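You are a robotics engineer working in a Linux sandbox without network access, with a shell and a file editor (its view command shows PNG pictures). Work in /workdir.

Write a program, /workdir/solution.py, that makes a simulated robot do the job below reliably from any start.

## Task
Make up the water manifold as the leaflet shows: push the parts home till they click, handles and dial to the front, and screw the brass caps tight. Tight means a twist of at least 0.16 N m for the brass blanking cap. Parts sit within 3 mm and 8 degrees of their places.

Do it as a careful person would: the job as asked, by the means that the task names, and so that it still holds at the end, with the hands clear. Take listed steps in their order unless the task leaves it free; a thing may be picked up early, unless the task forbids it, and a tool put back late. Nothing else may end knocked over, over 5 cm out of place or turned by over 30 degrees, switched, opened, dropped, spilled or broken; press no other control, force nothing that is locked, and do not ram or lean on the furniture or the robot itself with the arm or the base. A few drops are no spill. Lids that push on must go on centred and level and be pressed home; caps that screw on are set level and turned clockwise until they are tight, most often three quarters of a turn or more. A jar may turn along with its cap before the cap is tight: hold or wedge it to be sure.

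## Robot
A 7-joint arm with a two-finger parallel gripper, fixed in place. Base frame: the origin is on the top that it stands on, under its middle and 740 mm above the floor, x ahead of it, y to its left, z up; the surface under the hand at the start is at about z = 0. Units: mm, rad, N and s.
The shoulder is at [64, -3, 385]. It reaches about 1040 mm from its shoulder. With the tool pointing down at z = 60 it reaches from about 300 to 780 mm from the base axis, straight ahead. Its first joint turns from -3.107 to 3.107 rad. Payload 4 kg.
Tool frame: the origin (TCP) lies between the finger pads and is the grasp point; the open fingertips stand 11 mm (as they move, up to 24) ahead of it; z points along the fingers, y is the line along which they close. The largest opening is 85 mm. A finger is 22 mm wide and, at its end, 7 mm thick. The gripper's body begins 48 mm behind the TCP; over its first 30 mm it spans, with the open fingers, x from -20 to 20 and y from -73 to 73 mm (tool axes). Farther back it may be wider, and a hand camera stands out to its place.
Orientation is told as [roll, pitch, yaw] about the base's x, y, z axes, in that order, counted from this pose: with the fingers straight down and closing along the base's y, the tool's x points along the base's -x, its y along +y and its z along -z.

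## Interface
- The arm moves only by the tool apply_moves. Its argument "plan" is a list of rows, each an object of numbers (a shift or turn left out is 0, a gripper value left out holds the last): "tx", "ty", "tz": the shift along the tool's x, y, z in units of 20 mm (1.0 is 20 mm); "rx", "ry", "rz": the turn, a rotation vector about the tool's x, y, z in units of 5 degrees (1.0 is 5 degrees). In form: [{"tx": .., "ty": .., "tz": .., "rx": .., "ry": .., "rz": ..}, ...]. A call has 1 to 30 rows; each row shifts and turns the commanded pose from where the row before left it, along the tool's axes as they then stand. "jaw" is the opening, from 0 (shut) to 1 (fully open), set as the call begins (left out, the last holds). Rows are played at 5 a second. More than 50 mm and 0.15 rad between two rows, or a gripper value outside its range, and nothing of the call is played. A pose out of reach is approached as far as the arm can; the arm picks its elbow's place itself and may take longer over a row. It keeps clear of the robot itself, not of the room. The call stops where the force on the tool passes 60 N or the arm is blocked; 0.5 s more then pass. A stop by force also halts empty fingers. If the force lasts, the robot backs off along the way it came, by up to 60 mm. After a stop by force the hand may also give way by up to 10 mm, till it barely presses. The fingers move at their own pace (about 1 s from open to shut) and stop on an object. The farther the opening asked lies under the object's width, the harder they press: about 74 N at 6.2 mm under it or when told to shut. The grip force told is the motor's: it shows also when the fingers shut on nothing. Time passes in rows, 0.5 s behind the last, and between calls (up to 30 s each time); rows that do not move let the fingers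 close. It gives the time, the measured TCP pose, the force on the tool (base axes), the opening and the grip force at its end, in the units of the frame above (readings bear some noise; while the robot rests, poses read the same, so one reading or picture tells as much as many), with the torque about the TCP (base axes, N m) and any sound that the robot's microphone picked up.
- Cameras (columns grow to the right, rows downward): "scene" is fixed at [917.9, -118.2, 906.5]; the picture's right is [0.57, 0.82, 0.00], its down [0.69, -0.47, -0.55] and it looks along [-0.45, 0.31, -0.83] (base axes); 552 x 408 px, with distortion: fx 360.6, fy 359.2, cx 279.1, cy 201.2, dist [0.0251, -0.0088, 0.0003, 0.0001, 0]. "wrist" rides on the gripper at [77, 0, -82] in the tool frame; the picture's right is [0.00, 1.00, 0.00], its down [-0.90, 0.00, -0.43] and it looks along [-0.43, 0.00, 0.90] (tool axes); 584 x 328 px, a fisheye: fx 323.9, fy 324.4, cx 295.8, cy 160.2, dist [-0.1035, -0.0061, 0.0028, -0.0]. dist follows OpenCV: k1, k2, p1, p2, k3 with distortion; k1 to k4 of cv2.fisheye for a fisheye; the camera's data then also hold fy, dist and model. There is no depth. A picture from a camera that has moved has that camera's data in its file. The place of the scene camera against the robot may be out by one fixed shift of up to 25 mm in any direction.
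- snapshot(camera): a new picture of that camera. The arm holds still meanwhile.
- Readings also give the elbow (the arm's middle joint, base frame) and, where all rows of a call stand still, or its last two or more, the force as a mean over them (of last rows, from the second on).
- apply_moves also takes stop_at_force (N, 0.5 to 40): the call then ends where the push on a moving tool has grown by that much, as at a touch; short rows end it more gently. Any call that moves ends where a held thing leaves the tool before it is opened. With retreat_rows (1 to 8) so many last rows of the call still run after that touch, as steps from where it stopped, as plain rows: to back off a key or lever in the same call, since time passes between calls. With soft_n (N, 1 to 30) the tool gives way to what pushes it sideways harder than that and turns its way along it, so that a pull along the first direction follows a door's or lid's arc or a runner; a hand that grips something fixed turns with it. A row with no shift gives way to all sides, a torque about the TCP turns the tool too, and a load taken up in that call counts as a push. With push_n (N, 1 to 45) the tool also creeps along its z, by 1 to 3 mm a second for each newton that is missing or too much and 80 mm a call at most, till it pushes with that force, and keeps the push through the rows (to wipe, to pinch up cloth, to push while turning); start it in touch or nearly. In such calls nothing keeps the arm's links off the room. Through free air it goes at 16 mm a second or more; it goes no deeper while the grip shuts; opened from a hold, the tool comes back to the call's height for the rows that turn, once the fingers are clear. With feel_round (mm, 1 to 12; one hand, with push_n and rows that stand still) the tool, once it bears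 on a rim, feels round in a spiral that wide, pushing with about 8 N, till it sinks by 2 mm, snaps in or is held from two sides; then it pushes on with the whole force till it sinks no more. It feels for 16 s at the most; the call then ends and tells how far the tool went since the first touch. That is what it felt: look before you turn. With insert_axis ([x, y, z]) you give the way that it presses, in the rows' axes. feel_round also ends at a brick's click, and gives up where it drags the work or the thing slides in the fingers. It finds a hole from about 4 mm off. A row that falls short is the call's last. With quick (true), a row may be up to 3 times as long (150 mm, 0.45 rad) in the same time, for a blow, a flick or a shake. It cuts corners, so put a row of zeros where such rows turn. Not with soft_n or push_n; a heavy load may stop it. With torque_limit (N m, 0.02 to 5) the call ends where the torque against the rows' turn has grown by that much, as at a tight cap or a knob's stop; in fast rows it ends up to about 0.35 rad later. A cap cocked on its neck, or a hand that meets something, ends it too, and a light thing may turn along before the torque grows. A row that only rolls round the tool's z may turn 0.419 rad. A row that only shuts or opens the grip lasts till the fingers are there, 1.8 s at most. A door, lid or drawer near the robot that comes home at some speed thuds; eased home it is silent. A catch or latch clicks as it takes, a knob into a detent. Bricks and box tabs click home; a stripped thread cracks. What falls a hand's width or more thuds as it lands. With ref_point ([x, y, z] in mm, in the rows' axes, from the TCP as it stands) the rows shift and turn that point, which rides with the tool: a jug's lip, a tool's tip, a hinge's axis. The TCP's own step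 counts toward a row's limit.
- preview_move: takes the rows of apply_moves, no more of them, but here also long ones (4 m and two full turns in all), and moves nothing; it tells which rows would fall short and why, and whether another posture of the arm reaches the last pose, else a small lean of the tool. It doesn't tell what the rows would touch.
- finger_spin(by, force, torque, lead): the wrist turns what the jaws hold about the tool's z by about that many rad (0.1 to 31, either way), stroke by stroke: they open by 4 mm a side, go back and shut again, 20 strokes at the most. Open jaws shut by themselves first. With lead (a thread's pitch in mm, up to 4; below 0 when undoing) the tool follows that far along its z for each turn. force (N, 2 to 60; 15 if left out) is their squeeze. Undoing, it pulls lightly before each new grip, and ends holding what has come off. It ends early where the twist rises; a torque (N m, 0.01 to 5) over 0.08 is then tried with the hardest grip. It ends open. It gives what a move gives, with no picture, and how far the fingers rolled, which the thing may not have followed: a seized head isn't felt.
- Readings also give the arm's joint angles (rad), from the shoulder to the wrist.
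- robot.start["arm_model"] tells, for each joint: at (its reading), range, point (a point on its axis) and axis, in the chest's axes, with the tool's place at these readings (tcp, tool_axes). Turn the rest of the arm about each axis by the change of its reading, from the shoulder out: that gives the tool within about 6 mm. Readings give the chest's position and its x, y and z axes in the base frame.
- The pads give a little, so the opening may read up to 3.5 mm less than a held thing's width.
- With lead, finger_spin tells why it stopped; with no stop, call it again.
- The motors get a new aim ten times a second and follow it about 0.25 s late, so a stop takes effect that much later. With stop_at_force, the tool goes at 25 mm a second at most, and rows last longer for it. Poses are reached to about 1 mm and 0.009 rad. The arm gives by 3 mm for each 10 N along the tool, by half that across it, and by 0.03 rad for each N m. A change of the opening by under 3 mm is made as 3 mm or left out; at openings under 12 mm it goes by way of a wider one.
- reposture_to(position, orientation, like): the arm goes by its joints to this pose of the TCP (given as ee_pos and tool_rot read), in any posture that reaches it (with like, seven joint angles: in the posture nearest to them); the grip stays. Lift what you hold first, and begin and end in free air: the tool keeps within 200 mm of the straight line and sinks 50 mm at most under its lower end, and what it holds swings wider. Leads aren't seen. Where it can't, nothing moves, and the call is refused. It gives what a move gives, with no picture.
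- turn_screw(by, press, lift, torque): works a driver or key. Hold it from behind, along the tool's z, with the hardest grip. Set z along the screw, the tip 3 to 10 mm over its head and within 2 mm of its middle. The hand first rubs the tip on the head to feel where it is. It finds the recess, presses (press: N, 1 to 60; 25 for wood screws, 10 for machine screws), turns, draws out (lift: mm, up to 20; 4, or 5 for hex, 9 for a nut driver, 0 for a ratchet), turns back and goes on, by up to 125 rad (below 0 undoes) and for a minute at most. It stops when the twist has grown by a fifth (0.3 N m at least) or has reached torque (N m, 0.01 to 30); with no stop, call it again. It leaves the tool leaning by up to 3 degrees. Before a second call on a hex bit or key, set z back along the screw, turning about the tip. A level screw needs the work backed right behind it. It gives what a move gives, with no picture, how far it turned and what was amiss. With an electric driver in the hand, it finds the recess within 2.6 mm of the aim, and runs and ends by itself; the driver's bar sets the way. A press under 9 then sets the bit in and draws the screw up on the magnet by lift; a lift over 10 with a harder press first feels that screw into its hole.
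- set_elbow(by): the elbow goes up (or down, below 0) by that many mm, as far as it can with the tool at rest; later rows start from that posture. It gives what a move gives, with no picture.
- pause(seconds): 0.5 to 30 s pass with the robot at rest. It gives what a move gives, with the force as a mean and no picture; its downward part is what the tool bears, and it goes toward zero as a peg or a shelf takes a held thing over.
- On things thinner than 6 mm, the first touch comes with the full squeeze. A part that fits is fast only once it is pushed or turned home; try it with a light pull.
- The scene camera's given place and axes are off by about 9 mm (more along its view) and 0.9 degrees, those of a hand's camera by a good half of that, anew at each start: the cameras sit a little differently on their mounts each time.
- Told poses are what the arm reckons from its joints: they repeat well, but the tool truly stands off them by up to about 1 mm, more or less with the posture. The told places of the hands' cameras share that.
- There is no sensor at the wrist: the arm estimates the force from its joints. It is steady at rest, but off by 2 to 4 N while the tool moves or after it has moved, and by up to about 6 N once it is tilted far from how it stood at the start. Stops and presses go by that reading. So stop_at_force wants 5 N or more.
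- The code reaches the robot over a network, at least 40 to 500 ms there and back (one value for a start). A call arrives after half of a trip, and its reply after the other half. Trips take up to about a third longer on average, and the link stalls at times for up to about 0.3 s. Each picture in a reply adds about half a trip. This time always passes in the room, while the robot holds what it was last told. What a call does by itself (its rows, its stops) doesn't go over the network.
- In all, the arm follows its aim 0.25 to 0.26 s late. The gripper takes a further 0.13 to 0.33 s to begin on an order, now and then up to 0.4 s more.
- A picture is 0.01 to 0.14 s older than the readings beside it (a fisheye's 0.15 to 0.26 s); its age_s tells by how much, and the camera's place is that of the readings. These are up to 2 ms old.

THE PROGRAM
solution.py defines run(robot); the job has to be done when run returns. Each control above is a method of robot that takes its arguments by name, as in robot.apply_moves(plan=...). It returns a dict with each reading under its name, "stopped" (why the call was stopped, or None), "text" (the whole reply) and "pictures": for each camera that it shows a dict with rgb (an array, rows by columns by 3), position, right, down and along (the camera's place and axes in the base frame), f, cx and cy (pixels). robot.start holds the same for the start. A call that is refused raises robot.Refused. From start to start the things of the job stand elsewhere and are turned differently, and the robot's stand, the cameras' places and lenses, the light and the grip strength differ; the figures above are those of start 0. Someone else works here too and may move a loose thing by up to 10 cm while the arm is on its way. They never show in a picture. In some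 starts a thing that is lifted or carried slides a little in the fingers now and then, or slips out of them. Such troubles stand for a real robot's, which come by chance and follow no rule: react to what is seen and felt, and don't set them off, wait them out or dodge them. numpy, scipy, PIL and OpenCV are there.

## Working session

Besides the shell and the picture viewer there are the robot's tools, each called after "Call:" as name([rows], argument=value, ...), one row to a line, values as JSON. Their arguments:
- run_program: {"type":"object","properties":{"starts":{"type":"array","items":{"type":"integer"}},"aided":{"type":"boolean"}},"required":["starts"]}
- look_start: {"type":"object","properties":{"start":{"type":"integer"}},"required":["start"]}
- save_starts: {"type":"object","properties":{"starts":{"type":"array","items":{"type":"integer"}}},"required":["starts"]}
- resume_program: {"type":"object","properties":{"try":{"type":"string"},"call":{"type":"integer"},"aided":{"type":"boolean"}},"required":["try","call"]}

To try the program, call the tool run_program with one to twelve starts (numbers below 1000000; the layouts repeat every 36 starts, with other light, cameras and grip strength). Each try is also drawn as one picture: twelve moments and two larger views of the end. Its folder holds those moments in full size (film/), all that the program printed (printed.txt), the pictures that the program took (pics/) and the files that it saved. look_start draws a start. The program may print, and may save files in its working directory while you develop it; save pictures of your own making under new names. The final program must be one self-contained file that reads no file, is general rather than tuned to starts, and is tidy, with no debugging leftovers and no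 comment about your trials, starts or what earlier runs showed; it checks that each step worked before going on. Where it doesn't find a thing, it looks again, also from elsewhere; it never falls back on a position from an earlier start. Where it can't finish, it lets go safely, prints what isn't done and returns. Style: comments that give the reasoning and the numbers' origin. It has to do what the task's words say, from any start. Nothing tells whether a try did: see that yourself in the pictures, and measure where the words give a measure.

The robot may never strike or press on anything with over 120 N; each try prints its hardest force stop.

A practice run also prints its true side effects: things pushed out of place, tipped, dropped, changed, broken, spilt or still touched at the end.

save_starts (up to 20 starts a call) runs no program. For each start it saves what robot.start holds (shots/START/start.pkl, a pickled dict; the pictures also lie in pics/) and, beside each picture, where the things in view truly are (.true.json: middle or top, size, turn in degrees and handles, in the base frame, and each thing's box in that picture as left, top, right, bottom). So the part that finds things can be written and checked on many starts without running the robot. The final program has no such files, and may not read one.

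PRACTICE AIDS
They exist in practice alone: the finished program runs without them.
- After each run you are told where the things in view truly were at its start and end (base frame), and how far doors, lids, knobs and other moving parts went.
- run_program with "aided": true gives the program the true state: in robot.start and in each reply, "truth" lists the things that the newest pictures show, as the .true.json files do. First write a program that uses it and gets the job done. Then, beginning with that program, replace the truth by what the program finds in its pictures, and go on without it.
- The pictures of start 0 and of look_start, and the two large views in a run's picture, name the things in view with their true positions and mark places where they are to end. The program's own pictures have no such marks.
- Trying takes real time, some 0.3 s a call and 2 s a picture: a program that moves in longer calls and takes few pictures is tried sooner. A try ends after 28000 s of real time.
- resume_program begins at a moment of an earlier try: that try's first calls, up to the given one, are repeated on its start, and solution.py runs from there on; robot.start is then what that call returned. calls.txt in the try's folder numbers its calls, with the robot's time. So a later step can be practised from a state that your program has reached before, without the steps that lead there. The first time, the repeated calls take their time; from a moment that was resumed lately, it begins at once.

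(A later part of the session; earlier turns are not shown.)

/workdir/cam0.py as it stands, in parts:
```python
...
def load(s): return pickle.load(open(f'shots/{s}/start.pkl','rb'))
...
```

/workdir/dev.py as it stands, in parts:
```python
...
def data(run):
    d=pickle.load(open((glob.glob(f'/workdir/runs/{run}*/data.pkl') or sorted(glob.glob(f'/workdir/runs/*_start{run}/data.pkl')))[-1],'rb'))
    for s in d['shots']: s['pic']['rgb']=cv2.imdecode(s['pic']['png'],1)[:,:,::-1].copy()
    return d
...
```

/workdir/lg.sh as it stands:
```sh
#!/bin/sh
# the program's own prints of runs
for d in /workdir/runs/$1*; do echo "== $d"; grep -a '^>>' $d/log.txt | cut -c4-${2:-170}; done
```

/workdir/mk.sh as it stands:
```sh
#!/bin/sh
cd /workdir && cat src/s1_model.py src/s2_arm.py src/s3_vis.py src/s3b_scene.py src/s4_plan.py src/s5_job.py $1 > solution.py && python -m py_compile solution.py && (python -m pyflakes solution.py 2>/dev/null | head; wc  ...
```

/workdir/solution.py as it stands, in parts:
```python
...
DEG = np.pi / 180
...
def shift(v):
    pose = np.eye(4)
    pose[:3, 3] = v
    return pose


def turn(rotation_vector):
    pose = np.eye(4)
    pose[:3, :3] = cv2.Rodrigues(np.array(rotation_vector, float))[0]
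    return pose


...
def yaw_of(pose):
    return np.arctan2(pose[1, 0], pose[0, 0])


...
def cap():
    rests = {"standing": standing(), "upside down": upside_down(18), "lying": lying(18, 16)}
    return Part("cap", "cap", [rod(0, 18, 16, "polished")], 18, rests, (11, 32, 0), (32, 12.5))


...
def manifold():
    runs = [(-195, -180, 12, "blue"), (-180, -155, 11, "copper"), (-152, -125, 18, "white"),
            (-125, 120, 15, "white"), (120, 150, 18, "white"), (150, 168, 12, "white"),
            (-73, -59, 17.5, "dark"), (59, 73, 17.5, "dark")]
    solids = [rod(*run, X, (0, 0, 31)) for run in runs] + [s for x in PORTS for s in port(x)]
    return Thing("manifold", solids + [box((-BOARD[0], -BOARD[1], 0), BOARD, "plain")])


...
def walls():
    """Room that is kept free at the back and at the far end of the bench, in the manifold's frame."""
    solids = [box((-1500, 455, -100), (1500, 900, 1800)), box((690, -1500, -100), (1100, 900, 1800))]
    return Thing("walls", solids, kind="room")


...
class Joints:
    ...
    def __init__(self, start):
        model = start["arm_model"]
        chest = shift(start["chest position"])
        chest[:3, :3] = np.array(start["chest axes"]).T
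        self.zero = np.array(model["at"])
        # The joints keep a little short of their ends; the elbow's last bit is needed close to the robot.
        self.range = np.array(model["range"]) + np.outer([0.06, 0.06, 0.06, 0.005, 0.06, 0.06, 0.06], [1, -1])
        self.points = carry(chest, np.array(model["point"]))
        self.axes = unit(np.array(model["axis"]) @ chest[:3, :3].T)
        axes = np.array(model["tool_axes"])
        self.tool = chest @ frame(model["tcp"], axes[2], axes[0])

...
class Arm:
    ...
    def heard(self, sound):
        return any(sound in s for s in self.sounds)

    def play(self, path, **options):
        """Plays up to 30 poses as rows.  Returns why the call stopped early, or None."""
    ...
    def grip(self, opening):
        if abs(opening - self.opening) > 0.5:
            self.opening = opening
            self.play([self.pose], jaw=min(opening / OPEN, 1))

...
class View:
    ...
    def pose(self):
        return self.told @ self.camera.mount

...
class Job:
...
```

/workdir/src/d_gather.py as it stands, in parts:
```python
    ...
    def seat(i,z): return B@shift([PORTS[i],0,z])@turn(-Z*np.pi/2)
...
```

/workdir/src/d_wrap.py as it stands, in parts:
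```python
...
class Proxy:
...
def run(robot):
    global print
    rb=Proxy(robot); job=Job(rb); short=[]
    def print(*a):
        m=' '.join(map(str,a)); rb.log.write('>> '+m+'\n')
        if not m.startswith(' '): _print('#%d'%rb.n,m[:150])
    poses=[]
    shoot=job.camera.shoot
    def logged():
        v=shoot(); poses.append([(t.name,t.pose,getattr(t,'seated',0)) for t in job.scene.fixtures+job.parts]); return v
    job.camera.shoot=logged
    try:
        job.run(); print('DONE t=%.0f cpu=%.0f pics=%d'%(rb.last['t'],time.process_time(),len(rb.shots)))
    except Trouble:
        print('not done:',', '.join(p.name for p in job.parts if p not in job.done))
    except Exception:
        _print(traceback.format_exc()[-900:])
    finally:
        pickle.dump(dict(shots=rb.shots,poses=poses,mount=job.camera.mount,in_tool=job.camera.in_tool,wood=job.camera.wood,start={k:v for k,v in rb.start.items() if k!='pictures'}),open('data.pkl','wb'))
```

```bash
cd /workdir; for s in 36 38 39; do ./lg.sh 033_start$s 150 | grep -av 'pipe' | head -62; done
```

```text
== /workdir/runs/033_start36
  insert blue valve: touched False at 7.4 F [-0.1  1.3  0. ]
  front blue valve: 0.8 colour 0.86 edge 0.84
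  press blue valve: lean 0 ['1.4/[0, 1, 7]'] ['1.3/[-2, -1, 23]', '0.4/[-4, -1, 31]'] [ 0.  -0.5] ['snap']
  front blue valve: 0.4 colour 0.85 edge 0.81
  insert red valve: touched True at 25.9 F [-1.6  1.4  1.2]
  feel_round stopped in row 5: it sank and bears again, or is held from two sides; the commanded pose is now the measured one [0.8 0.9 0.9]
  front red valve: 108.3 colour 0.79 edge 0.78
  width 24.8
  front red valve: -0.1 colour 0.53 edge 0.75
  press red valve: lean 0 ['1.5/[-1, 2, 7]'] ['1.3/[-2, 2, 16]', '0.7/[-3, 1, 21]'] [0.8 0.8] ['snap']
  front red valve: 0.3 colour 0.65 edge 0.77
  insert green valve: touched False at 6.0 F [-0.7  1.1  2. ]
  front green valve: 4.6 colour 0.92 edge 0.75
  width 24.8
  front green valve: 0.0 colour 0.92 edge 0.74
  press green valve: lean 0 ['1.7/[-1, 0, 8]'] ['1.6/[-4, -1, 22]', '0.6/[-4, -1, 26]'] [ 0.2 -1. ] ['snap']
  front green valve: -0.5 colour 0.91 edge 0.75
  insert coupler: touched False at 6.3 F [-1.1  1.5  0.7]
  press coupler: lean 0 ['1.8/[-1, 1, 5]'] ['1.6/[-6, -1, 24]', '0.6/[-7, -2, 30]'] [ 0. -0.] ['snap']
  insert cap: touched True at -0.6 F [ 0.  -0.7  1.1]
  spin 1.047 dz -0.2 F [-0.5  0.5  1.4] it has come off its thread and is still held ['pop']
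  front red valve: -18.0 colour 0.62 edge 0.81
  front red valve: -18.6 colour 0.54 edge 0.75
  width 30.8
  front red valve: -17.4 colour 0.58 edge 0.74
  width 32.0
  front red valve: -17.3 colour 0.45 edge 0.78
  width 31.6
  front red valve: -17.2 colour 0.57 edge 0.78
  width 31.6
  front red valve: -17.9 colour 0.53 edge 0.80
  width 31.6
  front red valve: -17.6 colour 0.47 edge 0.76
  width 32.0
trouble: the red valve does not turn to the front
  front red valve: -17.8 colour 0.62 edge 0.74
  width 30.8
  front red valve: -17.6 colour 0.50 edge 0.77
  width 32.0
  front red valve: -18.0 colour 0.45 edge 0.76
  width 32.0
  front red valve: -17.5 colour 0.47 edge 0.78
  width 31.6
  front red valve: -17.9 colour 0.56 edge 0.76
  width 31.6
  front red valve: -17.2 colour 0.49 edge 0.77
  width 31.2
trouble: the red valve does not turn to the front
  front red valve: -17.6 colour 0.58 edge 0.80
  width 32.0
  front red valve: -17.6 colour 0.51 edge 0.75
  width 32.0
  front red valve: -17.4 colour 0.47 edge 0.78
  width 31.6
  front red valve: -17.9 colour 0.59 edge 0.77
  width 31.2
  front red valve: -18.5 colour 0.56 edge 0.80
  width 30.8
  front red valve: -17.8 colour 0.51 edge 0.76
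  width 31.2
trouble: the red valve does not turn to the front
== /workdir/runs/033_start38
  insert blue valve: touched False at 7.0 F [ 2.3 -1.6  1.5]
  front blue valve: 105.4 colour 0.86 edge 0.77
  width 24.8
  front blue valve: 1.2 colour 0.88 edge 0.80
  press blue valve: lean 0 ['1.6/[0, 0, 8]'] ['1.1/[-1, -3, 22]', '0.2/[-1, -5, 27]'] [-0.7 -0.3] ['snap']
  front blue valve: 1.1 colour 0.87 edge 0.79
  insert red valve: touched False at 8.1 F [-0.8 -0.4 -2. ]
  front red valve: 90.8 colour 0.81 edge 0.61
  width 24.8
  front red valve: 0.1 colour 0.70 edge 0.62
  press red valve: lean 0 ['1.4/[0, -1, 8]'] ['0.9/[-2, -3, 32]', '0.1/[-2, -6, 38]'] [-0.1 -0.4] ['snap']
  front red valve: 0.3 colour 0.50 edge 0.74
  insert green valve: touched False at 6.4 F [ 2.3 -0.4 -0.3]
  front green valve: 134.4 colour 0.89 edge 0.62
  width 24.8
  front green valve: -0.3 colour 0.73 edge 0.81
  press green valve: lean 0 ['1.3/[0, 0, 9]'] ['1.1/[-1, 0, 17]', '0.3/[-1, -3, 25]'] [0.5 0.2] ['snap']
  front green valve: 0.3 colour 0.72 edge 0.80
trouble: the jaws closed to 0 mm, which is not the coupler
  insert coupler: touched False at 7.7 F [1.3 1.8 1.9]
  press coupler: lean 10 ['1.0/[0, 0, 9]'] ['0.7/[0, -3, 30]', '-0.3/[-1, -3, 36]'] [ 0.5 -0.8] ['snap']
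  insert cap: touched False at -1.0 F [3.5 0.5 3. ]
  spin 7.994 dz -2.1 F [ 0.6  0.6 -1.3]  []
  spin 7.994 dz -1.8 F [ 0.7  0.4 -0.5]  []
  spin 5.829 dz -1.7 F [ 0.2  0.7 -1.7] the twist at the wrist rose to the torque asked for []
  front red valve: 0.0 colour -1.00 edge 0.00
  front red valve: 1.2 colour 0.56 edge 0.79
  cap height -6.7
  insert cap: touched True at 1.0 F [-0.3 -0.2 -1.1]
  front blue valve: 1.2 colour 0.84 edge 0.91
  press cap: lean 0 ['-0.5/[0, -1, 6]'] ['-0.6/[-2, -9, 52]', '-0.7/[-3, -8, 54]'] [0.1 1.1] ['pop', 'snap', 'pop']
  front blue valve: 1.2 colour 0.88 edge 0.91
  spin 2.042 dz -0.5 F [-0.1 -0.2 -0.2] it has come off its thread and is still held ['pop']
  front blue valve: 0.8 colour 0.86 edge 0.88
  front blue valve: 0.9 colour 0.86 edge 0.89
  press cap: lean 0 ['-0.5/[-1, -1, 7]'] ['-0.7/[-3, -7, 48]', '-0.8/[-2, -8, 54]'] [0.  1.1] ['pop', 'snap', 'pop']
  front blue valve: 0.9 colour 0.84 edge 0.91
  spin 7.994 dz 1.5 F [0.4 0.3 0.3]  []
  spin 7.994 dz 0.4 F [0.7 0.3 0.6]  []
  spin 7.994 dz 0.4 F [ 0.5 -0.8  0.3]  []
  spin 7.994 dz 0.6 F [ 0.8  0.4 -0.1]  []
  front blue valve: -28.8 colour 0.90 edge 0.92
  front blue valve: -28.4 colour 0.90 edge 0.91
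  width 32.1
  front blue valve: 0.4 colour 0.83 edge 0.87
  press cap: lean 0 ['-3.7/[0, -2, 8]'] ['-3.7/[-2, -8, 51]', '-3.7/[-1, -8, 54]'] [0.1 0.7] ['pop']
trouble: the cap stands -4 mm off its height
  front blue valve: -0.5 colour 0.83 edge 0.90
  press cap: lean 0 ['-3.6/[-1, 1, 5]'] ['-3.7/[-2, -5, 52]', '-3.7/[-2, -5, 54]'] [0.3 3. ] ['pop']
trouble: the cap stands -4 mm off its height
  front blue valve: 0.1 colour 0.62 edge 0.89
  press cap: lean 10 ['-3.8/[0, 1, 7]'] ['-3.8/[0, 1, 7]', '-4.1/[1, -1, 15]'] [0.6 1.2] ['pop']
trouble: the cap stands -4 mm off its height
  front blue valve: 0.8 colour 0.82 edge 0.92
  press cap: lean 10 ['-3.9/[1, 0, 6]'] ['-4.0/[0, -2, 20]', '-4.1/[-1, -3, 26]'] [0.9 1.6] ['pop']
trouble: the cap stands -4 mm off its height
  front blue valve: 0.9 colour 0.82 edge 0.90
  press cap: lean 10 ['-4.1/[0, 0, 6]'] ['-4.1/[0, 0, 6]'] [0.8 0.8] ['pop']
trouble: the cap stands -4 mm off its height
  front blue valve: 0.0 colour 0.85 edge 0.91
  press cap: lean 10 ['-3.9/[1, 0, 6]'] ['-4.0/[-2, -3, 27]', '-4.1/[-2, -4, 35]'] [0.1 1.4] ['pop']
== /workdir/runs/033_start39
  insert blue valve: touched False at 7.5 F [-3.3 -0.2 -0.5]
  front blue valve: 7.2 colour 0.82 edge 0.76
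  width 24.8
  front blue valve: 0.3 colour 0.78 edge 0.75
  press blue valve: lean 0 ['1.5/[-2, 0, 6]'] ['1.3/[-4, -1, 23]', '0.1/[-4, -4, 28]'] [0.6 0.8] ['snap']
  front blue valve: 0.1 colour 0.85 edge 0.76
  insert red valve: touched False at 6.5 F [-0.8  2.   0.8]
  front red valve: 7.4 colour 0.78 edge 0.70
  width 24.8
  front red valve: 0.5 colour 0.78 edge 0.67
  press red valve: lean 0 ['1.6/[0, -1, 5]'] ['1.0/[-5, -2, 25]', '-0.1/[-6, -3, 31]'] [-0.9  0.6] ['snap']
  front red valve: 0.8 colour 0.75 edge 0.68
trouble: the way is out of reach
trouble: stopped in row 6: the held thing left the tool; the commanded pose is now the measured one
  insert green valve: touched False at 8.2 F [-3.1  0.6  0.3]
  front green valve: -28.2 colour 0.91 edge 0.63
  width 24.8
  front green valve: -0.9 colour 0.87 edge 0.63
  press green valve: lean 0 ['1.2/[-1, -1, 6]'] ['1.0/[-3, -2, 15]', '-0.0/[-4, -1, 20]'] [-0.4 -0. ] ['snap']
  front green valve: -0.5 colour 0.87 edge 0.62
  insert coupler: touched False at 6.7 F [-0.2 -1.   2.6]
  press coupler: lean 0 ['1.4/[0, 0, 7]'] ['1.2/[-1, -2, 17]', '0.1/[-3, -2, 23]'] [-0.2  0.3] ['snap']
  insert cap: touched True at -1.0 F [1.5 0.7 1. ]
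  front red valve: -0.3 colour 0.30 edge 0.56
  press cap: lean 0 ['-0.5/[-2, 0, 6]'] ['-0.7/[-7, -4, 52]', '-0.7/[-6, -4, 53]'] [0.6 0.1] ['pop', 'snap', 'pop']
  front red valve: 1.9 colour 0.16 edge 0.56
  front red valve: 0.3 colour 0.73 edge 0.62
  spin 7.994 dz -2.6 F [ 0.6  0.9 -0.9]  []
  spin 2.635 dz -1.0 F [ 1.3  1.3 -0.1] it has come off its thread and is still held ['pop']
  front red valve: -9.0 colour 0.43 edge 0.70
  front red valve: -8.0 colour 0.45 edge 0.71
  width 31.5
  front red valve: -8.2 colour 0.38 edge 0.72
  width 30.8
  front red valve: -8.4 colour 0.36 edge 0.71
  width 31.5
  front red valve: -8.6 colour 0.28 edge 0.59
  width 31.1
  front red valve: -6.5 colour 0.22 edge 0.59
  front red valve: -6.2 colour 0.73 edge 0.62
  width 31.8
  front red valve: -2.4 colour 0.45 edge 0.67
  press cap: lean 0 ['0.1/[-1, 0, 8]'] ['0.3/[-6, -4, 50]', '0.3/[-6, -3, 54]'] [2.5 2. ] ['pop', 'snap', 'pop', 'pop']
  front red valve: -0.8 colour 0.45 edge 0.76
  spin 7.994 dz 0.0 F [ 0.2 -0.4 -0.7]  []
  spin 7.994 dz 0.2 F [ 0.9  0.7 -0.8]  []
  spin 7.994 dz 0.2 F [0.  0.7 0.1]  []
  spin 7.994 dz -0.4 F [0.9 0.2 0.5]  []
  front red valve: -36.8 colour 0.49 edge 0.75
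  front red valve: -37.2 colour 0.57 edge 0.69
  width 31.8
  front red valve: 1.9 colour 0.30 edge 0.57
  press cap: lean 10 ['-0.5/[-1, 0, 6]'] ['-0.7/[-8, -4, 51]', '-0.8/[-9, -4, 54]'] [-0.  1.] ['pop']
  front red valve: 2.0 colour 0.14 edge 0.60
  front red valve: 2.1 colour 0.88 edge 0.67
  spin 7.994 dz 0.5 F [ 0.6  0.3 -0.8]  []
  spin 7.994 dz -0.4 F [0.5 0.8 0.8]  []
  spin 7.994 dz 0.2 F [1.4 0.3 0.3]  []
  spin 7.994 dz 0.3 F [0.1 0.2 0.9]  []
  front red valve: -34.4 colour 0.37 edge 0.76
  front red valve: -34.7 colour 0.47 edge 0.70
```

```bash
cd /workdir && for s in 36 38 39 46 50; do echo == $s; grep -a -n -E ' pop|snap,|insert cap|  spin' runs/033_start$s/log.txt | sed 's/q=\[[^]]*\]//' | cut -c1-190 | head -${N:-22}; done
```

```text
== 36
328:>>   insert cap: touched True at -0.6 F [ 0.  -0.7  1.1]
335:#307 704.2 finger_spin {'by': 8, 'force': 15, 'torque': 0.28, 'lead': 2} p=[388.3, 214.5, 180.5] F=[-0.5, 0.5, 1.4] w=32.0  pop it has come off its thread and is still held
336:>>   spin 1.047 dz -0.2 F [-0.5  0.5  1.4] it has come off its thread and is still held ['pop']
== 38
405:>>   insert cap: touched False at -1.0 F [3.5 0.5 3. ]
413:>>   spin 7.994 dz -2.1 F [ 0.6  0.6 -1.3]  []
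415:>>   spin 7.994 dz -1.8 F [ 0.7  0.4 -0.5]  []
417:>>   spin 5.829 dz -1.7 F [ 0.2  0.7 -1.7] the twist at the wrist rose to the torque asked for []
451:#415 938.9 apply_moves8 {'stop_at_force': 6} p=[217.7, 385.4, 210.7] F=[-0.3, -0.2, -1.1] w=31.6  pop stopped in row 8: the force on the tool changed by as much as was asked; the command
452:>>   insert cap: touched True at 1.0 F [-0.3 -0.2 -1.1]
470:#432 964.7 apply_moves2  p=[213.7, 380.7, 223.4] F=[-2.9, -7.1, 39.9] w=0.0  pop 
485:#445 990.7 finger_spin {'by': 8, 'force': 15, 'torque': 0.28, 'lead': 2} p=[214.6, 379.6, 211.0] F=[-0.1, -0.2, -0.2] w=31.6  pop it has come off its thread and is still held
486:>>   spin 2.042 dz -0.5 F [-0.1 -0.2 -0.2] it has come off its thread and is still held ['pop']
507:#464 1016.8 apply_moves2  p=[213.6, 380.4, 222.8] F=[-2.7, -6.1, 41.8] w=0.0  pop 
522:>>   spin 7.994 dz 1.5 F [0.4 0.3 0.3]  []
524:>>   spin 7.994 dz 0.4 F [0.7 0.3 0.6]  []
526:>>   spin 7.994 dz 0.4 F [ 0.5 -0.8  0.3]  []
528:>>   spin 7.994 dz 0.6 F [ 0.8  0.4 -0.1]  []
693:>>   spin 7.994 dz 0.8 F [0.7 0.  0.4]  []
695:>>   spin 7.994 dz 0.6 F [ 0.9 -0.4  0.1]  []
697:>>   spin 7.994 dz 0.7 F [-0.7  0.  -0.7]  []
699:>>   spin 7.994 dz 0.6 F [-0.9 -0.2  0.1]  []
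== 39
388:#358 817.6 apply_moves9 {'stop_at_force': 6} p=[469.1, 241.8, 178.7] F=[1.5, 0.7, 1.0] w=31.8  pop stopped in row 9: the force on the tool changed by as much as was asked; the commanded 
389:>>   insert cap: touched True at -1.0 F [1.5 0.7 1. ]
408:#376 848.5 apply_moves2  p=[463.1, 237.5, 193.3] F=[-8.0, -5.0, 50.4] w=0.0  pop 
430:>>   spin 7.994 dz -2.6 F [ 0.6  0.9 -0.9]  []
431:#395 926.2 finger_spin {'by': 8, 'force': 15, 'torque': 0.28, 'lead': 2} p=[463.6, 236.8, 177.5] F=[1.3, 1.3, -0.1] w=31.1  pop it has come off its thread and is still held
432:>>   spin 2.635 dz -1.0 F [ 1.3  1.3 -0.1] it has come off its thread and is still held ['pop']
490:#444 1022.5 apply_moves2  p=[459.3, 235.1, 177.1] F=[0.4, -1.9, 1.1] w=31.1  pop 
545:>>   spin 7.994 dz 0.0 F [ 0.2 -0.4 -0.7]  []
547:>>   spin 7.994 dz 0.2 F [ 0.9  0.7 -0.8]  []
549:>>   spin 7.994 dz 0.2 F [0.  0.7 0.1]  []
551:>>   spin 7.994 dz -0.4 F [0.9 0.2 0.5]  []
609:>>   spin 7.994 dz 0.5 F [ 0.6  0.3 -0.8]  []
611:>>   spin 7.994 dz -0.4 F [0.5 0.8 0.8]  []
613:>>   spin 7.994 dz 0.2 F [1.4 0.3 0.3]  []
615:>>   spin 7.994 dz 0.3 F [0.1 0.2 0.9]  []
665:>>   spin 7.994 dz 0.6 F [-0.1  1.7  0. ]  []
667:>>   spin 7.994 dz 0.5 F [ 1.6  0.7 -0.2]  []
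669:>>   spin 7.994 dz 0.3 F [-0.1  0.3 -0.1]  []
671:>>   spin 7.994 dz 0.0 F [ 0.7  1.5 -0.4]  []
722:>>   spin 7.994 dz 0.2 F [2.2 1.4 0.2]  []
724:>>   spin 7.994 dz -0.3 F [1.3 1.2 0.6]  []
726:>>   spin 7.994 dz 0.0 F [0.8 0.5 1.2]  []
== 46
334:>>   insert cap: touched False at -0.4 F [-0.2 -0.4  2.2]
343:>>   spin 7.994 dz -2.2 F [ 0.9 -2.2 -0.1]  []
344:#314 677.7 finger_spin {'by': 8, 'force': 15, 'torque': 0.28, 'lead': 2} p=[372.5, 71.1, 178.2] F=[1.5, -1.4, -1.8] w=31.2  pop it has come off its thread and is still held
345:>>   spin 6.458 dz -1.7 F [ 1.5 -1.4 -1.8] it has come off its thread and is still held ['pop']
510:#455 915.4 apply_moves5  p=[372.6, 65.7, 177.0] F=[-1.0, -1.4, -0.2] w=32.0  pop 
540:#482 958.5 finger_spin {'by': 8, 'force': 15, 'torque': 0.28, 'lead': 2} p=[372.2, 70.5, 177.7] F=[1.6, -1.8, -1.5] w=31.2  pop it has come off its thread and is still held
541:>>   spin 0.017 dz 0.6 F [ 1.6 -1.8 -1.5] it has come off its thread and is still held ['pop']
576:>>   spin 7.994 dz -2.4 F [ 1.1 -0.4  0. ]  []
577:#513 1043.9 finger_spin {'by': 8, 'force': 15, 'torque': 0.28, 'lead': 2} p=[371.8, 70.9, 174.8] F=[-0.3, -1.5, -2.5] w=31.2  pop it has come off its thread and is still held
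578:>>   spin 3.316 dz -0.4 F [-0.3 -1.5 -2.5] it has come off its thread and is still held ['pop']
626:>>   spin 7.994 dz 0.1 F [ 0.2 -1.1 -1.2]  []
628:>>   spin 7.994 dz 0.4 F [ 0.2 -0.2 -1.6]  []
630:>>   spin 7.994 dz -0.4 F [ 1.1 -0.2 -1.8]  []
632:>>   spin 7.994 dz 0.0 F [ 1.9 -1.  -1.9]  []
679:>>   spin 7.994 dz -0.1 F [ 1.2 -0.9 -0.5]  []
681:>>   spin 7.994 dz 0.0 F [-0.4 -0.8 -0.4]  []
683:>>   spin 7.994 dz -0.1 F [-1.1 -0.9 -1.6]  []
685:>>   spin 7.994 dz -0.3 F [ 0.7  0.3 -1.6]  []
733:>>   spin 7.994 dz -0.2 F [ 0.4 -0.9 -0.4]  []
735:>>   spin 7.994 dz 0.3 F [ 0.3  0.6 -0.3]  []
737:>>   spin 7.994 dz 0.0 F [ 1.9 -0.3 -1.2]  []
739:>>   spin 7.994 dz 0.0 F [ 1.5  0.1 -0.8]  []
== 50
390:>>   insert cap: touched True at -1.4 F [1.6 0.3 0.6]
398:>>   spin 7.994 dz -1.7 F [-0.4 -0.3  0.7]  []
400:>>   spin 7.994 dz -2.9 F [-1.6 -1.4 -0.2]  []
402:>>   spin 5.672 dz -0.9 F [ 0.5 -1.1  1.5] the twist at the wrist rose to the torque asked for []
430:>>   insert cap: touched True at 1.6 F [-2.1 -1.4  2. ]
438:>>   spin 0.0 dz 1.1 F [-0.8 -1.6 -1. ] the jaws are shut, and hold nothing ['thud']
466:>>   insert cap: touched True at 6.7 F [-0.9 -1.3 -0.1]
493:>>   insert cap: touched True at 6.2 F [ 0.  -0.9  0.9]
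522:>>   insert cap: touched True at 6.0 F [ 0.3 -1.5  1.4]
549:>>   insert cap: touched True at 6.2 F [ 1.8 -3.2  1.3]
576:>>   insert cap: touched True at 6.6 F [-0.6 -1.5  1.7]
603:>>   insert cap: touched True at 6.6 F [-0.5 -2.9  1.8]
```

```bash
cd /workdir && f(){ grep -a -A$3 "^#$2 " runs/033_start$1/log.txt | sed 's/q=\[[^]]*\]//' | cut -c1-150; }; f 38 412 36; echo; f 38 440 8; echo; f 50 386 16; echo; f 36 298 12; f 46 432 1 >/dev/null; grep -a -B14 '^#455 ' runs/033_start46/log.txt | sed 's/q=\[[^]]*\]//' | cut -c1-150
```

```text
#412 928.0 apply_moves7 {'stop_at_force': 25} p=[244.2, 67.1, 58.9] F=[0.8, -0.6, -1.1] w=31.6   
#413 934.4 apply_moves29  p=[217.8, 386.3, 254.8] F=[0.7, 0.5, -2.1] w=31.6   
#414 936.6 apply_moves8 {'stop_at_force': 7} p=[217.7, 386.2, 219.1] F=[0.2, 0.0, -0.7] w=31.6   
#415 938.9 apply_moves8 {'stop_at_force': 6} p=[217.7, 385.4, 210.7] F=[-0.3, -0.2, -1.1] w=31.6  pop stopped in row 8: the force on the tool changed 
>>   insert cap: touched True at 1.0 F [-0.3 -0.2 -1.1]
#416 940.1 apply_moves1 {'jaw': 0.5247058823529412} p=[217.7, 385.4, 210.6] F=[0.0, 0.4, -1.6] w=44.4  snap 
#417 941.3 apply_moves3  p=[217.4, 386.0, 271.5] F=[-0.5, 1.0, -2.7] w=44.4   
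#418 943.4 set_elbow {'by': 400} p=[217.5, 386.0, 270.8] F=[-0.6, 0.3, -2.1] w=44.4   OUT OF REACH
#419 944.9 apply_moves1 {'jaw': 1.0} p=[217.5, 386.0, 270.8] F=[-0.6, 0.4, -2.2] w=84.8   
#420 948.5 apply_moves15  p=[184.5, 353.7, 267.2] F=[1.2, 1.0, -0.6] w=84.8   
#421 949.6 pause {'seconds': 0.5} p=[184.8, 353.6, 267.0] F=[1.3, 1.0, -0.7] w=84.8   
#422 snapshot 49 measure_front/logged
>>   front blue valve: 1.2 colour 0.84 edge 0.91
#423 952.8 apply_moves1 {'jaw': 0.0} p=[184.8, 353.7, 267.0] F=[1.4, 0.9, -0.7] w=0.0   
#424 955.0 apply_moves8  p=[213.1, 380.4, 255.7] F=[-0.2, -0.5, -1.0] w=0.0   
#425 956.8 apply_moves6 {'stop_at_force': 7} p=[212.9, 380.0, 230.2] F=[1.2, 0.0, -0.9] w=0.0   
#426 958.7 apply_moves8 {'stop_at_force': 7} p=[213.7, 380.0, 223.6] F=[0.1, -0.1, -0.1] w=0.0   stopped in row 6: the force on the tool changed by as
#427 959.7 apply_moves2  p=[213.8, 380.3, 223.5] F=[-0.3, -1.0, 5.6] w=0.0   
#428 960.7 apply_moves2  p=[213.8, 380.3, 223.5] F=[-1.2, -3.2, 14.2] w=0.0   
#429 961.7 apply_moves2  p=[213.7, 380.3, 223.4] F=[-0.3, -4.1, 20.3] w=0.0   
#430 962.7 apply_moves2  p=[213.7, 380.4, 223.4] F=[-0.8, -5.7, 26.7] w=0.0   
#431 963.7 apply_moves2  p=[213.8, 380.3, 223.4] F=[-2.4, -6.6, 35.0] w=0.0   
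#432 964.7 apply_moves2  p=[213.7, 380.7, 223.4] F=[-2.9, -7.1, 39.9] w=0.0  pop 
#433 965.7 apply_moves2  p=[213.7, 380.6, 223.4] F=[-3.0, -7.7, 45.8] w=0.0   
#434 966.7 apply_moves2  p=[213.5, 380.7, 223.4] F=[-2.3, -8.6, 51.7] w=0.0   
#435 967.7 apply_moves2  p=[213.7, 380.5, 223.3] F=[-3.0, -8.0, 53.7] w=0.0   
>>   press cap: lean 0 ['-0.5/[0, -1, 6]'] ['-0.6/[-2, -9, 52]', '-0.7/[-3, -8, 54]'] [0.1 1.1] ['pop', 'snap', 'pop']
#436 969.5 apply_moves6  p=[212.8, 379.9, 256.9] F=[0.7, 0.3, -1.4] w=0.0  snap 
#437 971.6 apply_moves1 {'jaw': 1.0} p=[212.7, 379.9, 256.5] F=[0.8, 0.3, -1.3] w=85.3   
#438 973.8 apply_moves8  p=[184.5, 352.6, 268.1] F=[1.3, 0.6, -0.1] w=85.3   
#439 974.9 pause {'seconds': 0.5} p=[184.7, 353.0, 267.9] F=[1.3, 0.6, -0.1] w=85.3   
#440 snapshot 50 measure_front/logged
>>   front blue valve: 1.2 colour 0.88 edge 0.91
#441 977.5 apply_moves1 {'jaw': 0.611764705882353} p=[184.7, 352.9, 267.9] F=[1.3, 0.8, 0.0] w=52.4   
#442 980.8 apply_moves13  p=[213.5, 379.5, 239.2] F=[0.4, 0.5, -0.4] w=52.4   
#443 982.5 apply_moves6 {'stop_at_force': 9} p=[213.5, 380.0, 211.1] F=[0.5, 0.7, 0.3] w=52.4   
#444 983.8 set_elbow {'by': 400} p=[213.6, 380.0, 211.5] F=[1.0, -0.1, -0.6] w=52.4   OUT OF REACH

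#440 snapshot 50 measure_front/logged
>>   front blue valve: 1.2 colour 0.88 edge 0.91
#441 977.5 apply_moves1 {'jaw': 0.611764705882353} p=[184.7, 352.9, 267.9] F=[1.3, 0.8, 0.0] w=52.4   
#442 980.8 apply_moves13  p=[213.5, 379.5, 239.2] F=[0.4, 0.5, -0.4] w=52.4   
#443 982.5 apply_moves6 {'stop_at_force': 9} p=[213.5, 380.0, 211.1] F=[0.5, 0.7, 0.3] w=52.4   
#444 983.8 set_elbow {'by': 400} p=[213.6, 380.0, 211.5] F=[1.0, -0.1, -0.6] w=52.4   OUT OF REACH
#445 990.7 finger_spin {'by': 8, 'force': 15, 'torque': 0.28, 'lead': 2} p=[214.6, 379.6, 211.0] F=[-0.1, -0.2, -0.2] w=31.6  pop it has come off its 
>>   spin 2.042 dz -0.5 F [-0.1 -0.2 -0.2] it has come off its thread and is still held ['pop']
#446 991.9 apply_moves1 {'jaw': 0.5647058823529412} p=[214.6, 379.6, 211.0] F=[-0.3, -0.3, -0.1] w=48.4  snap 

#386 911.0 apply_moves8 {'stop_at_force': 7} p=[307.2, -5.5, 219.4] F=[0.0, -0.3, 0.0] w=32.0   
#387 913.4 apply_moves8 {'stop_at_force': 6} p=[306.1, -5.0, 212.4] F=[-2.1, -1.4, 2.0] w=32.0   stopped in row 8: the force on the tool changed by as
>>   insert cap: touched True at 1.6 F [-2.1 -1.4  2. ]
#388 914.9 apply_moves1 {'jaw': 0.5294117647058824} p=[307.1, -5.2, 212.1] F=[-0.7, -1.9, 0.7] w=44.9  thud 
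#389 916.1 apply_moves2  p=[306.6, -5.0, 272.9] F=[-0.7, -0.7, 0.2] w=44.9   
#390 917.6 apply_moves1 {'jaw': 0.611764705882353} p=[306.6, -5.1, 272.4] F=[-0.5, -0.6, 0.2] w=52.7   
#391 922.0 apply_moves18  p=[308.6, -5.1, 237.6] F=[-0.7, -1.5, 0.4] w=52.7   
#392 924.0 apply_moves6 {'stop_at_force': 9} p=[308.6, -5.1, 210.4] F=[-1.5, -2.1, 0.1] w=52.7   
#393 925.2 set_elbow {'by': 400} p=[308.7, -5.2, 210.5] F=[-1.7, -2.2, 0.3] w=52.7   OUT OF REACH
#394 928.4 finger_spin {'by': 8, 'force': 15, 'torque': 0.28, 'lead': 2} p=[308.1, -5.1, 211.6] F=[-0.8, -1.6, -1.0] w=0.0   the jaws are shut, and ho
>>   spin 0.0 dz 1.1 F [-0.8 -1.6 -1. ] the jaws are shut, and hold nothing ['thud']
#395 930.3 apply_moves1 {'jaw': 0.5647058823529412} p=[308.2, -5.1, 211.9] F=[-0.8, -1.8, -1.5] w=48.3   
#396 931.3 apply_moves1  p=[308.0, -5.0, 239.2] F=[-0.1, -0.8, 0.2] w=48.3   
>> trouble: the cap is not on its valve
#397 932.5 apply_moves2  p=[308.1, -4.9, 289.2] F=[0.5, 0.1, -0.2] w=48.3   
#398 933.7 set_elbow {'by': 400} p=[308.2, -4.7, 289.2] F=[0.7, 0.1, 0.0] w=48.3   OUT OF REACH
#399 935.4 apply_moves1 {'jaw': 1.0} p=[308.2, -4.8, 289.2] F=[0.6, -0.2, -0.4] w=85.3   

#298 683.3 apply_moves14  p=[385.5, 208.5, 226.7] F=[-0.5, 0.2, -0.1] w=32.0   
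#299 685.8 apply_moves8 {'stop_at_force': 7} p=[385.2, 208.5, 190.6] F=[-1.4, 1.0, 0.4] w=32.0   
#300 688.6 apply_moves8 {'stop_at_force': 6} p=[385.9, 206.7, 179.6] F=[0.0, -0.7, 1.1] w=32.0   stopped in row 8: the force on the tool changed by as
>>   insert cap: touched True at -0.6 F [ 0.  -0.7  1.1]
#301 690.1 apply_moves1 {'jaw': 0.5294117647058824} p=[384.7, 208.2, 179.3] F=[-0.2, 1.4, -0.2] w=44.8   
#302 691.6 apply_moves3  p=[384.8, 208.0, 240.2] F=[-0.8, 1.2, -0.3] w=44.8   
#303 693.2 apply_moves1 {'jaw': 0.611764705882353} p=[385.0, 208.1, 239.7] F=[-0.8, 1.0, -0.4] w=51.6   
#304 695.2 apply_moves5  p=[386.9, 214.7, 208.0] F=[-0.3, 0.1, -0.2] w=51.6   
#305 697.4 apply_moves6 {'stop_at_force': 9} p=[386.5, 214.5, 180.7] F=[-1.1, 0.8, 0.4] w=51.6   
#306 698.6 set_elbow {'by': 400} p=[386.5, 214.6, 180.7] F=[-1.1, 0.8, 0.5] w=51.6   OUT OF REACH
#307 704.2 finger_spin {'by': 8, 'force': 15, 'torque': 0.28, 'lead': 2} p=[388.3, 214.5, 180.5] F=[-0.5, 0.5, 1.4] w=32.0  pop it has come off its th
>>   spin 1.047 dz -0.2 F [-0.5  0.5  1.4] it has come off its thread and is still held ['pop']
#308 705.8 apply_moves1 {'jaw': 0.5647058823529412} p=[388.3, 214.5, 180.4] F=[-1.4, 0.9, 1.0] w=47.6  snap 
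>>   width 31.6
#444 899.4 apply_moves5  p=[372.9, 71.5, 178.0] F=[-0.1, 2.0, -0.3] w=31.6   
#445 900.6 apply_moves1 {'jaw': 0.611764705882353} p=[372.9, 70.4, 177.0] F=[1.0, 0.4, -1.0] w=52.0   
#446 901.4 apply_moves1  p=[372.7, 70.3, 204.9] F=[0.5, -1.1, -1.8] w=52.0   
#447 902.8 apply_moves1 {'jaw': 1.0} p=[372.7, 70.3, 204.5] F=[1.4, -0.6, -1.1] w=84.8   
#448 904.0 apply_moves3  p=[361.6, 80.2, 241.9] F=[-1.1, 1.2, -1.2] w=84.8   
#449 905.1 pause {'seconds': 0.5} p=[362.1, 80.2, 241.8] F=[-0.9, 0.6, -0.7] w=84.8   
#450 snapshot 47 measure_front/logged
>>   front red valve: -32.1 colour 0.83 edge 0.66
#451 908.1 apply_moves1 {'jaw': 0.611764705882353} p=[362.1, 80.2, 241.9] F=[-1.0, 0.6, -0.6] w=52.0   
#452 910.1 apply_moves7  p=[370.3, 66.6, 204.7] F=[-1.4, -0.3, -1.2] w=52.0   
#453 911.9 apply_moves6 {'stop_at_force': 9} p=[370.2, 66.5, 176.8] F=[-0.5, -1.2, -0.7] w=52.0   
#454 913.8 apply_moves1 {'jaw': 0.32941176470588235} p=[369.8, 66.7, 176.9] F=[-2.3, -0.2, 0.3] w=32.0   
>>   width 32.0
#455 915.4 apply_moves5  p=[372.6, 65.7, 177.0] F=[-1.0, -1.4, -0.2] w=32.0  pop 
```

```bash
cd /workdir && f(){ grep -a -A$3 "^#$2 " runs/033_start$1/log.txt | sed 's/q=\[[^]]*\]//' | grep -av -E 'pause|snapshot|set_elbow' | cut -c1-130; }; f 38 458 24; echo; f 39 440 30; echo; for s in 36 38 39 46; do echo == $s; grep -a -E '^#.* (pop|snap)' runs/033_start$s/log.txt | grep -av snapshot | sed 's/q=\[[^]]*\]//' | tail -n +9 | cut -c1-150; done
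```

```text
#458 1010.8 apply_moves8 {'stop_at_force': 7} p=[213.5, 379.9, 223.1] F=[-0.1, 0.2, 1.0] w=0.0   stopped in row 7: the force on th
#459 1011.8 apply_moves2  p=[213.5, 379.9, 223.0] F=[-0.6, -1.4, 6.9] w=0.0   
#460 1012.8 apply_moves2  p=[213.5, 379.8, 222.9] F=[-0.8, -1.2, 14.7] w=0.0   
#461 1013.8 apply_moves2  p=[213.5, 379.9, 222.9] F=[-1.3, -2.7, 21.1] w=0.0   
#462 1014.8 apply_moves2  p=[213.4, 379.9, 222.9] F=[-1.9, -4.4, 27.7] w=0.0   
#463 1015.8 apply_moves2  p=[213.4, 379.9, 222.8] F=[-2.7, -6.6, 36.3] w=0.0   
#464 1016.8 apply_moves2  p=[213.6, 380.4, 222.8] F=[-2.7, -6.1, 41.8] w=0.0  pop 
#465 1017.8 apply_moves2  p=[213.7, 380.6, 222.8] F=[-3.1, -7.2, 48.0] w=0.0   
#466 1018.8 apply_moves2  p=[213.6, 380.5, 222.7] F=[-2.3, -7.7, 53.9] w=0.0   
>>   press cap: lean 0 ['-0.5/[-1, -1, 7]'] ['-0.7/[-3, -7, 48]', '-0.8/[-2, -8, 54]'] [0.  1.1] ['pop', 'snap', 'pop']
#467 1020.4 apply_moves5  p=[213.3, 379.3, 255.6] F=[1.0, 1.1, -0.8] w=0.0   
#468 1022.5 apply_moves1 {'jaw': 1.0} p=[213.8, 378.6, 254.9] F=[1.2, 0.6, -0.9] w=85.3   
#469 1024.7 apply_moves8  p=[207.8, 344.3, 267.3] F=[0.9, -1.0, -0.3] w=85.3   
>>   front blue valve: 0.9 colour 0.84 edge 0.91
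#472 1028.6 apply_moves1 {'jaw': 0.611764705882353} p=[207.8, 344.3, 267.1] F=[1.0, -0.9, -0.3] w=52.4   
#473 1030.8 apply_moves8  p=[213.3, 379.2, 237.6] F=[-0.5, -0.1, -0.4] w=52.4   
#474 1032.6 apply_moves6 {'stop_at_force': 9} p=[213.3, 378.7, 209.6] F=[0.4, 1.2, 0.4] w=52.4   
#476 1069.7 finger_spin {'by': 8, 'force': 15, 'torque': 0.28, 'lead': 2} p=[213.6, 378.5, 211.5] F=[0.4, 0.3, 0.3] w=47.2   
>>   spin 7.994 dz 1.5 F [0.4 0.3 0.3]  []
#477 1106.0 finger_spin {'by': 8, 'force': 15, 'torque': 0.28, 'lead': 2} p=[213.7, 378.1, 211.9] F=[0.7, 0.3, 0.6] w=47.2   
>>   spin 7.994 dz 0.4 F [0.7 0.3 0.6]  []
#478 1153.0 finger_spin {'by': 8, 'force': 15, 'torque': 0.28, 'lead': 2} p=[213.8, 378.4, 212.3] F=[0.5, -0.8, 0.3] w=47.2   

#440 1014.4 apply_moves1 {'jaw': 0.611764705882353} p=[451.4, 211.4, 236.9] F=[1.4, 0.4, 0.0] w=52.1   
#441 1017.0 apply_moves9  p=[459.1, 236.6, 203.9] F=[-0.5, 0.0, -0.4] w=52.1   
#442 1019.1 apply_moves6 {'stop_at_force': 9} p=[458.6, 236.0, 176.6] F=[0.4, -0.1, 1.0] w=52.1   
#443 1021.3 apply_moves1 {'jaw': 0.32941176470588235} p=[459.4, 234.7, 177.0] F=[2.8, -2.8, 0.1] w=31.1   
>>   width 31.1
#444 1022.5 apply_moves2  p=[459.3, 235.1, 177.1] F=[0.4, -1.9, 1.1] w=31.1  pop 
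#445 1024.3 apply_moves1 {'jaw': 0.611764705882353} p=[458.7, 235.7, 177.3] F=[-0.2, 0.9, -1.1] w=52.5   
#446 1025.5 apply_moves1  p=[459.4, 235.6, 204.8] F=[0.3, 0.2, 0.0] w=52.5   
#447 1027.4 apply_moves1 {'jaw': 1.0} p=[458.4, 235.5, 204.6] F=[0.5, 0.7, -0.2] w=85.0   
#448 1029.1 apply_moves4  p=[440.9, 217.7, 238.0] F=[0.9, 0.4, -0.5] w=85.0   
>>   front red valve: -6.5 colour 0.22 edge 0.59
#451 1034.1 apply_moves4  p=[454.9, 195.0, 232.2] F=[1.9, 0.9, -1.2] w=85.0   
#455 1042.6 apply_moves12  p=[440.6, 271.2, 237.6] F=[-0.8, 0.9, -0.5] w=85.0   
>>   front red valve: -6.2 colour 0.73 edge 0.62
#458 1049.2 apply_moves1 {'jaw': 0.611764705882353} p=[440.6, 271.2, 237.4] F=[-0.7, 0.8, -0.6] w=52.5   
#459 1052.3 apply_moves10  p=[467.8, 237.8, 204.7] F=[1.2, 1.5, 0.2] w=52.5   
#460 1054.5 apply_moves6 {'stop_at_force': 9} p=[467.3, 238.5, 177.2] F=[2.0, 0.7, 1.1] w=52.5   
#461 1056.7 apply_moves1 {'jaw': 0.32941176470588235} p=[467.4, 238.6, 177.6] F=[2.1, 0.8, 0.9] w=31.8   
>>   width 31.8
#462 1057.7 apply_moves1  p=[467.4, 238.8, 177.6] F=[0.9, 1.7, 0.6] w=31.8   
#463 1059.2 apply_moves1 {'jaw': 0.611764705882353} p=[467.4, 238.7, 177.5] F=[0.8, 1.5, 0.4] w=52.1   
#464 1060.4 apply_moves1  p=[467.1, 238.4, 204.4] F=[1.9, 1.4, -0.2] w=52.1   
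#465 1062.6 apply_moves1 {'jaw': 1.0} p=[467.3, 238.7, 204.8] F=[2.3, 1.1, -0.2] w=85.0   
#466 1066.0 apply_moves12  p=[428.2, 238.8, 238.2] F=[0.1, -0.4, -0.4] w=85.0   

== 36
#307 704.2 finger_spin {'by': 8, 'force': 15, 'torque': 0.28, 'lead': 2} p=[388.3, 214.5, 180.5] F=[-0.5, 0.5, 1.4] w=32.0  pop it has come off its th
#308 705.8 apply_moves1 {'jaw': 0.5647058823529412} p=[388.3, 214.5, 180.4] F=[-1.4, 0.9, 1.0] w=47.6  snap 
== 38
#415 938.9 apply_moves8 {'stop_at_force': 6} p=[217.7, 385.4, 210.7] F=[-0.3, -0.2, -1.1] w=31.6  pop stopped in row 8: the force on the tool changed 
#416 940.1 apply_moves1 {'jaw': 0.5247058823529412} p=[217.7, 385.4, 210.6] F=[0.0, 0.4, -1.6] w=44.4  snap 
#432 964.7 apply_moves2  p=[213.7, 380.7, 223.4] F=[-2.9, -7.1, 39.9] w=0.0  pop 
#436 969.5 apply_moves6  p=[212.8, 379.9, 256.9] F=[0.7, 0.3, -1.4] w=0.0  snap 
#445 990.7 finger_spin {'by': 8, 'force': 15, 'torque': 0.28, 'lead': 2} p=[214.6, 379.6, 211.0] F=[-0.1, -0.2, -0.2] w=31.6  pop it has come off its 
#446 991.9 apply_moves1 {'jaw': 0.5647058823529412} p=[214.6, 379.6, 211.0] F=[-0.3, -0.3, -0.1] w=48.4  snap 
#464 1016.8 apply_moves2  p=[213.6, 380.4, 222.8] F=[-2.7, -6.1, 41.8] w=0.0  pop 
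== 39
#358 817.6 apply_moves9 {'stop_at_force': 6} p=[469.1, 241.8, 178.7] F=[1.5, 0.7, 1.0] w=31.8  pop stopped in row 9: the force on the tool changed by 
#359 819.0 apply_moves1 {'jaw': 0.5270588235294117} p=[469.2, 241.8, 178.6] F=[1.3, 0.8, 0.7] w=44.8  snap 
#376 848.5 apply_moves2  p=[463.1, 237.5, 193.3] F=[-8.0, -5.0, 50.4] w=0.0  pop 
#379 853.3 apply_moves6  p=[463.5, 237.8, 226.0] F=[1.1, 1.2, -0.6] w=0.0  snap 
#395 926.2 finger_spin {'by': 8, 'force': 15, 'torque': 0.28, 'lead': 2} p=[463.6, 236.8, 177.5] F=[1.3, 1.3, -0.1] w=31.1  pop it has come off its th
#396 927.7 apply_moves1 {'jaw': 0.5647058823529412} p=[463.6, 236.9, 177.4] F=[1.4, 1.1, 0.1] w=47.9  snap 
#444 1022.5 apply_moves2  p=[459.3, 235.1, 177.1] F=[0.4, -1.9, 1.1] w=31.1  pop 
== 46
#314 677.7 finger_spin {'by': 8, 'force': 15, 'torque': 0.28, 'lead': 2} p=[372.5, 71.1, 178.2] F=[1.5, -1.4, -1.8] w=31.2  pop it has come off its th
#315 679.0 apply_moves1 {'jaw': 0.5647058823529412} p=[372.5, 71.0, 178.2] F=[1.5, -1.4, -2.1] w=48.0  snap 
#455 915.4 apply_moves5  p=[372.6, 65.7, 177.0] F=[-1.0, -1.4, -0.2] w=32.0  pop 
#456 916.5 apply_moves1 {'jaw': 0.611764705882353} p=[372.6, 65.7, 177.0] F=[-0.6, -1.4, -0.6] w=52.0  snap 
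#482 958.5 finger_spin {'by': 8, 'force': 15, 'torque': 0.28, 'lead': 2} p=[372.2, 70.5, 177.7] F=[1.6, -1.8, -1.5] w=31.2  pop it has come off its th
#483 959.7 apply_moves1 {'jaw': 0.5647058823529412} p=[372.2, 70.5, 177.6] F=[1.1, -1.8, -1.5] w=48.0  snap 
#513 1043.9 finger_spin {'by': 8, 'force': 15, 'torque': 0.28, 'lead': 2} p=[371.8, 70.9, 174.8] F=[-0.3, -1.5, -2.5] w=31.2  pop it has come off its 
```

```bash
cd /workdir && ls runs/033_start38 runs/033_start38/film | head -40; python - <<'EOF'
import json
print(json.load(open('/workdir/truth/0.json'))[4])
EOF
sed -n '1,3p;415,417p' runs/033_start38/calls.txt | cut -c1-200; cat runs/033_start38/printed.txt | tail -3
```

```text
runs/033_start38:
calls.txt
data.pkl
film
film.png
log.txt
pics
printed.txt
solution.py

runs/033_start38/film:
00_0s.png
01_49s.png
02_102s.png
03_162s.png
04_228s.png
05_363s.png
06_503s.png
07_737s.png
08_878s.png
09_1106s.png
10_1319s.png
11_1620s.png
{'name': 'blue service valve', 'centre': [865.0, 140.0, 14.0], 'size': [32.0, 40.0, 68.0], 'yaw': 128.0, 'tilt': 90, 'foot_top_z': [-4.0, 33.0], 'box': [196, 330, 225, 352]}
1 6.6 s apply_moves
2 9.2 s apply_moves
3 10.3 s pause
415 938.9 s apply_moves
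416 940.1 s apply_moves
417 941.3 s apply_moves
#588 trouble: the cap stands -4 mm off its height
#653 trouble: the cap is not on its seat
#655 not done: cap, cap, gauge
```

```bash
cd /workdir
cat > mkres.py <<'EOF'
import sys,pickle,glob,subprocess,numpy as np,zlib,base64,re
run,call,exp=sys.argv[1],int(sys.argv[2]),sys.argv[3]
d=pickle.load(open(glob.glob(f'/workdir/runs/{run}*/data.pkl')[0],'rb'))
ns=[s['n'] for s in d['shots']]
i=min([k for k,n in enumerate(ns) if n>call] or [len(ns)-1]) if 'next' in sys.argv else max(k for k,n in enumerate(ns) if n<=call)
pic={k:v for k,v in d['shots'][0]['pic'].items() if k!='png'}
st=dict(start={k:d['start'][k] for k in('arm_model','chest position','chest axes')},pic=pic,poses=d['poses'][i],mount=d['mount'],in_tool=d['in_tool'],wood=d['wood'])
blob=base64.b85encode(zlib.compress(pickle.dumps(st,2))).decode()
wrap=open('/workdir/src/d_wrap.py').read()
wrap=wrap.replace("rb=Proxy(robot); job=Job(rb)","rb=Proxy(robot); rb.n=%d; job=restore(rb)"%call).replace("job.run();","exp(job,rb);")
open('/tmp/res.py','w').write(wrap+f'''
import zlib,base64
def restore(rb):
    st=pickle.loads(zlib.decompress(base64.b85decode({blob!r})))
    now=rb.r.pause(seconds=0.5); rb.last=now
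    rb.start=dict(now); rb.start.update(st['start']); rb.start['pictures']=dict(wrist=dict(st['pic'],rgb=np.zeros((328,584,3),np.uint8)))
    job=Job(rb); c=job.camera; c.mount,c.in_tool,c.wood=st['mount'],st['in_tool'],st['wood']
    for t,(n,p,s) in zip(job.scene.fixtures+job.parts,st['poses']): t.pose=p; t.seated=s
    job.scene.walls.pose=job.scene.manifold.pose; job.arm.opening=job.arm.width
    for part in job.parts: part.seat = job.scene.manifold.pose @ shift([part.place[0], 0, part.place[1]]) @ turn(-Z * np.pi / 2)
    return job
def st(arm,tag=''):
    r=arm.reading; print(tag,np.round(r['ee_pos'],1).tolist(),r['ft_force'],np.round(r['torque'],2).tolist(),r['gripper_width'],r.get('heard') or '',(r['stopped'] or '')[:40])
'''+open(exp).read())
print(subprocess.run(['/workdir/mk.sh','/tmp/res.py'],capture_output=True,text=True))
EOF
cat > e1.py <<'EOF'
def exp(job,rb):
    arm=job.arm; cap=job.parts[8]; print('seat',cap.seat[:3,3].round(1),'yaw',round(yaw_of(arm.pose)/DEG))
    st(arm,'a'); arm.grip(0); st(arm,'shut')
    side=arm.pose[:3,1]*[1,1,0]
    for k in range(14):
        arm.play([shift(side*0.4)@arm.pose]*2); st(arm,'y%.1f'%(0.4*k+.4))
        if arm.heard('pop'): break
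    arm.grip(50); st(arm,'open')
EOF
python mkres.py 033_start36 306 e1.py
```

```text
CompletedProcess(args=['/workdir/mk.sh', '/tmp/res.py'], returncode=0, stdout='1836 solution.py\n', stderr='')
```

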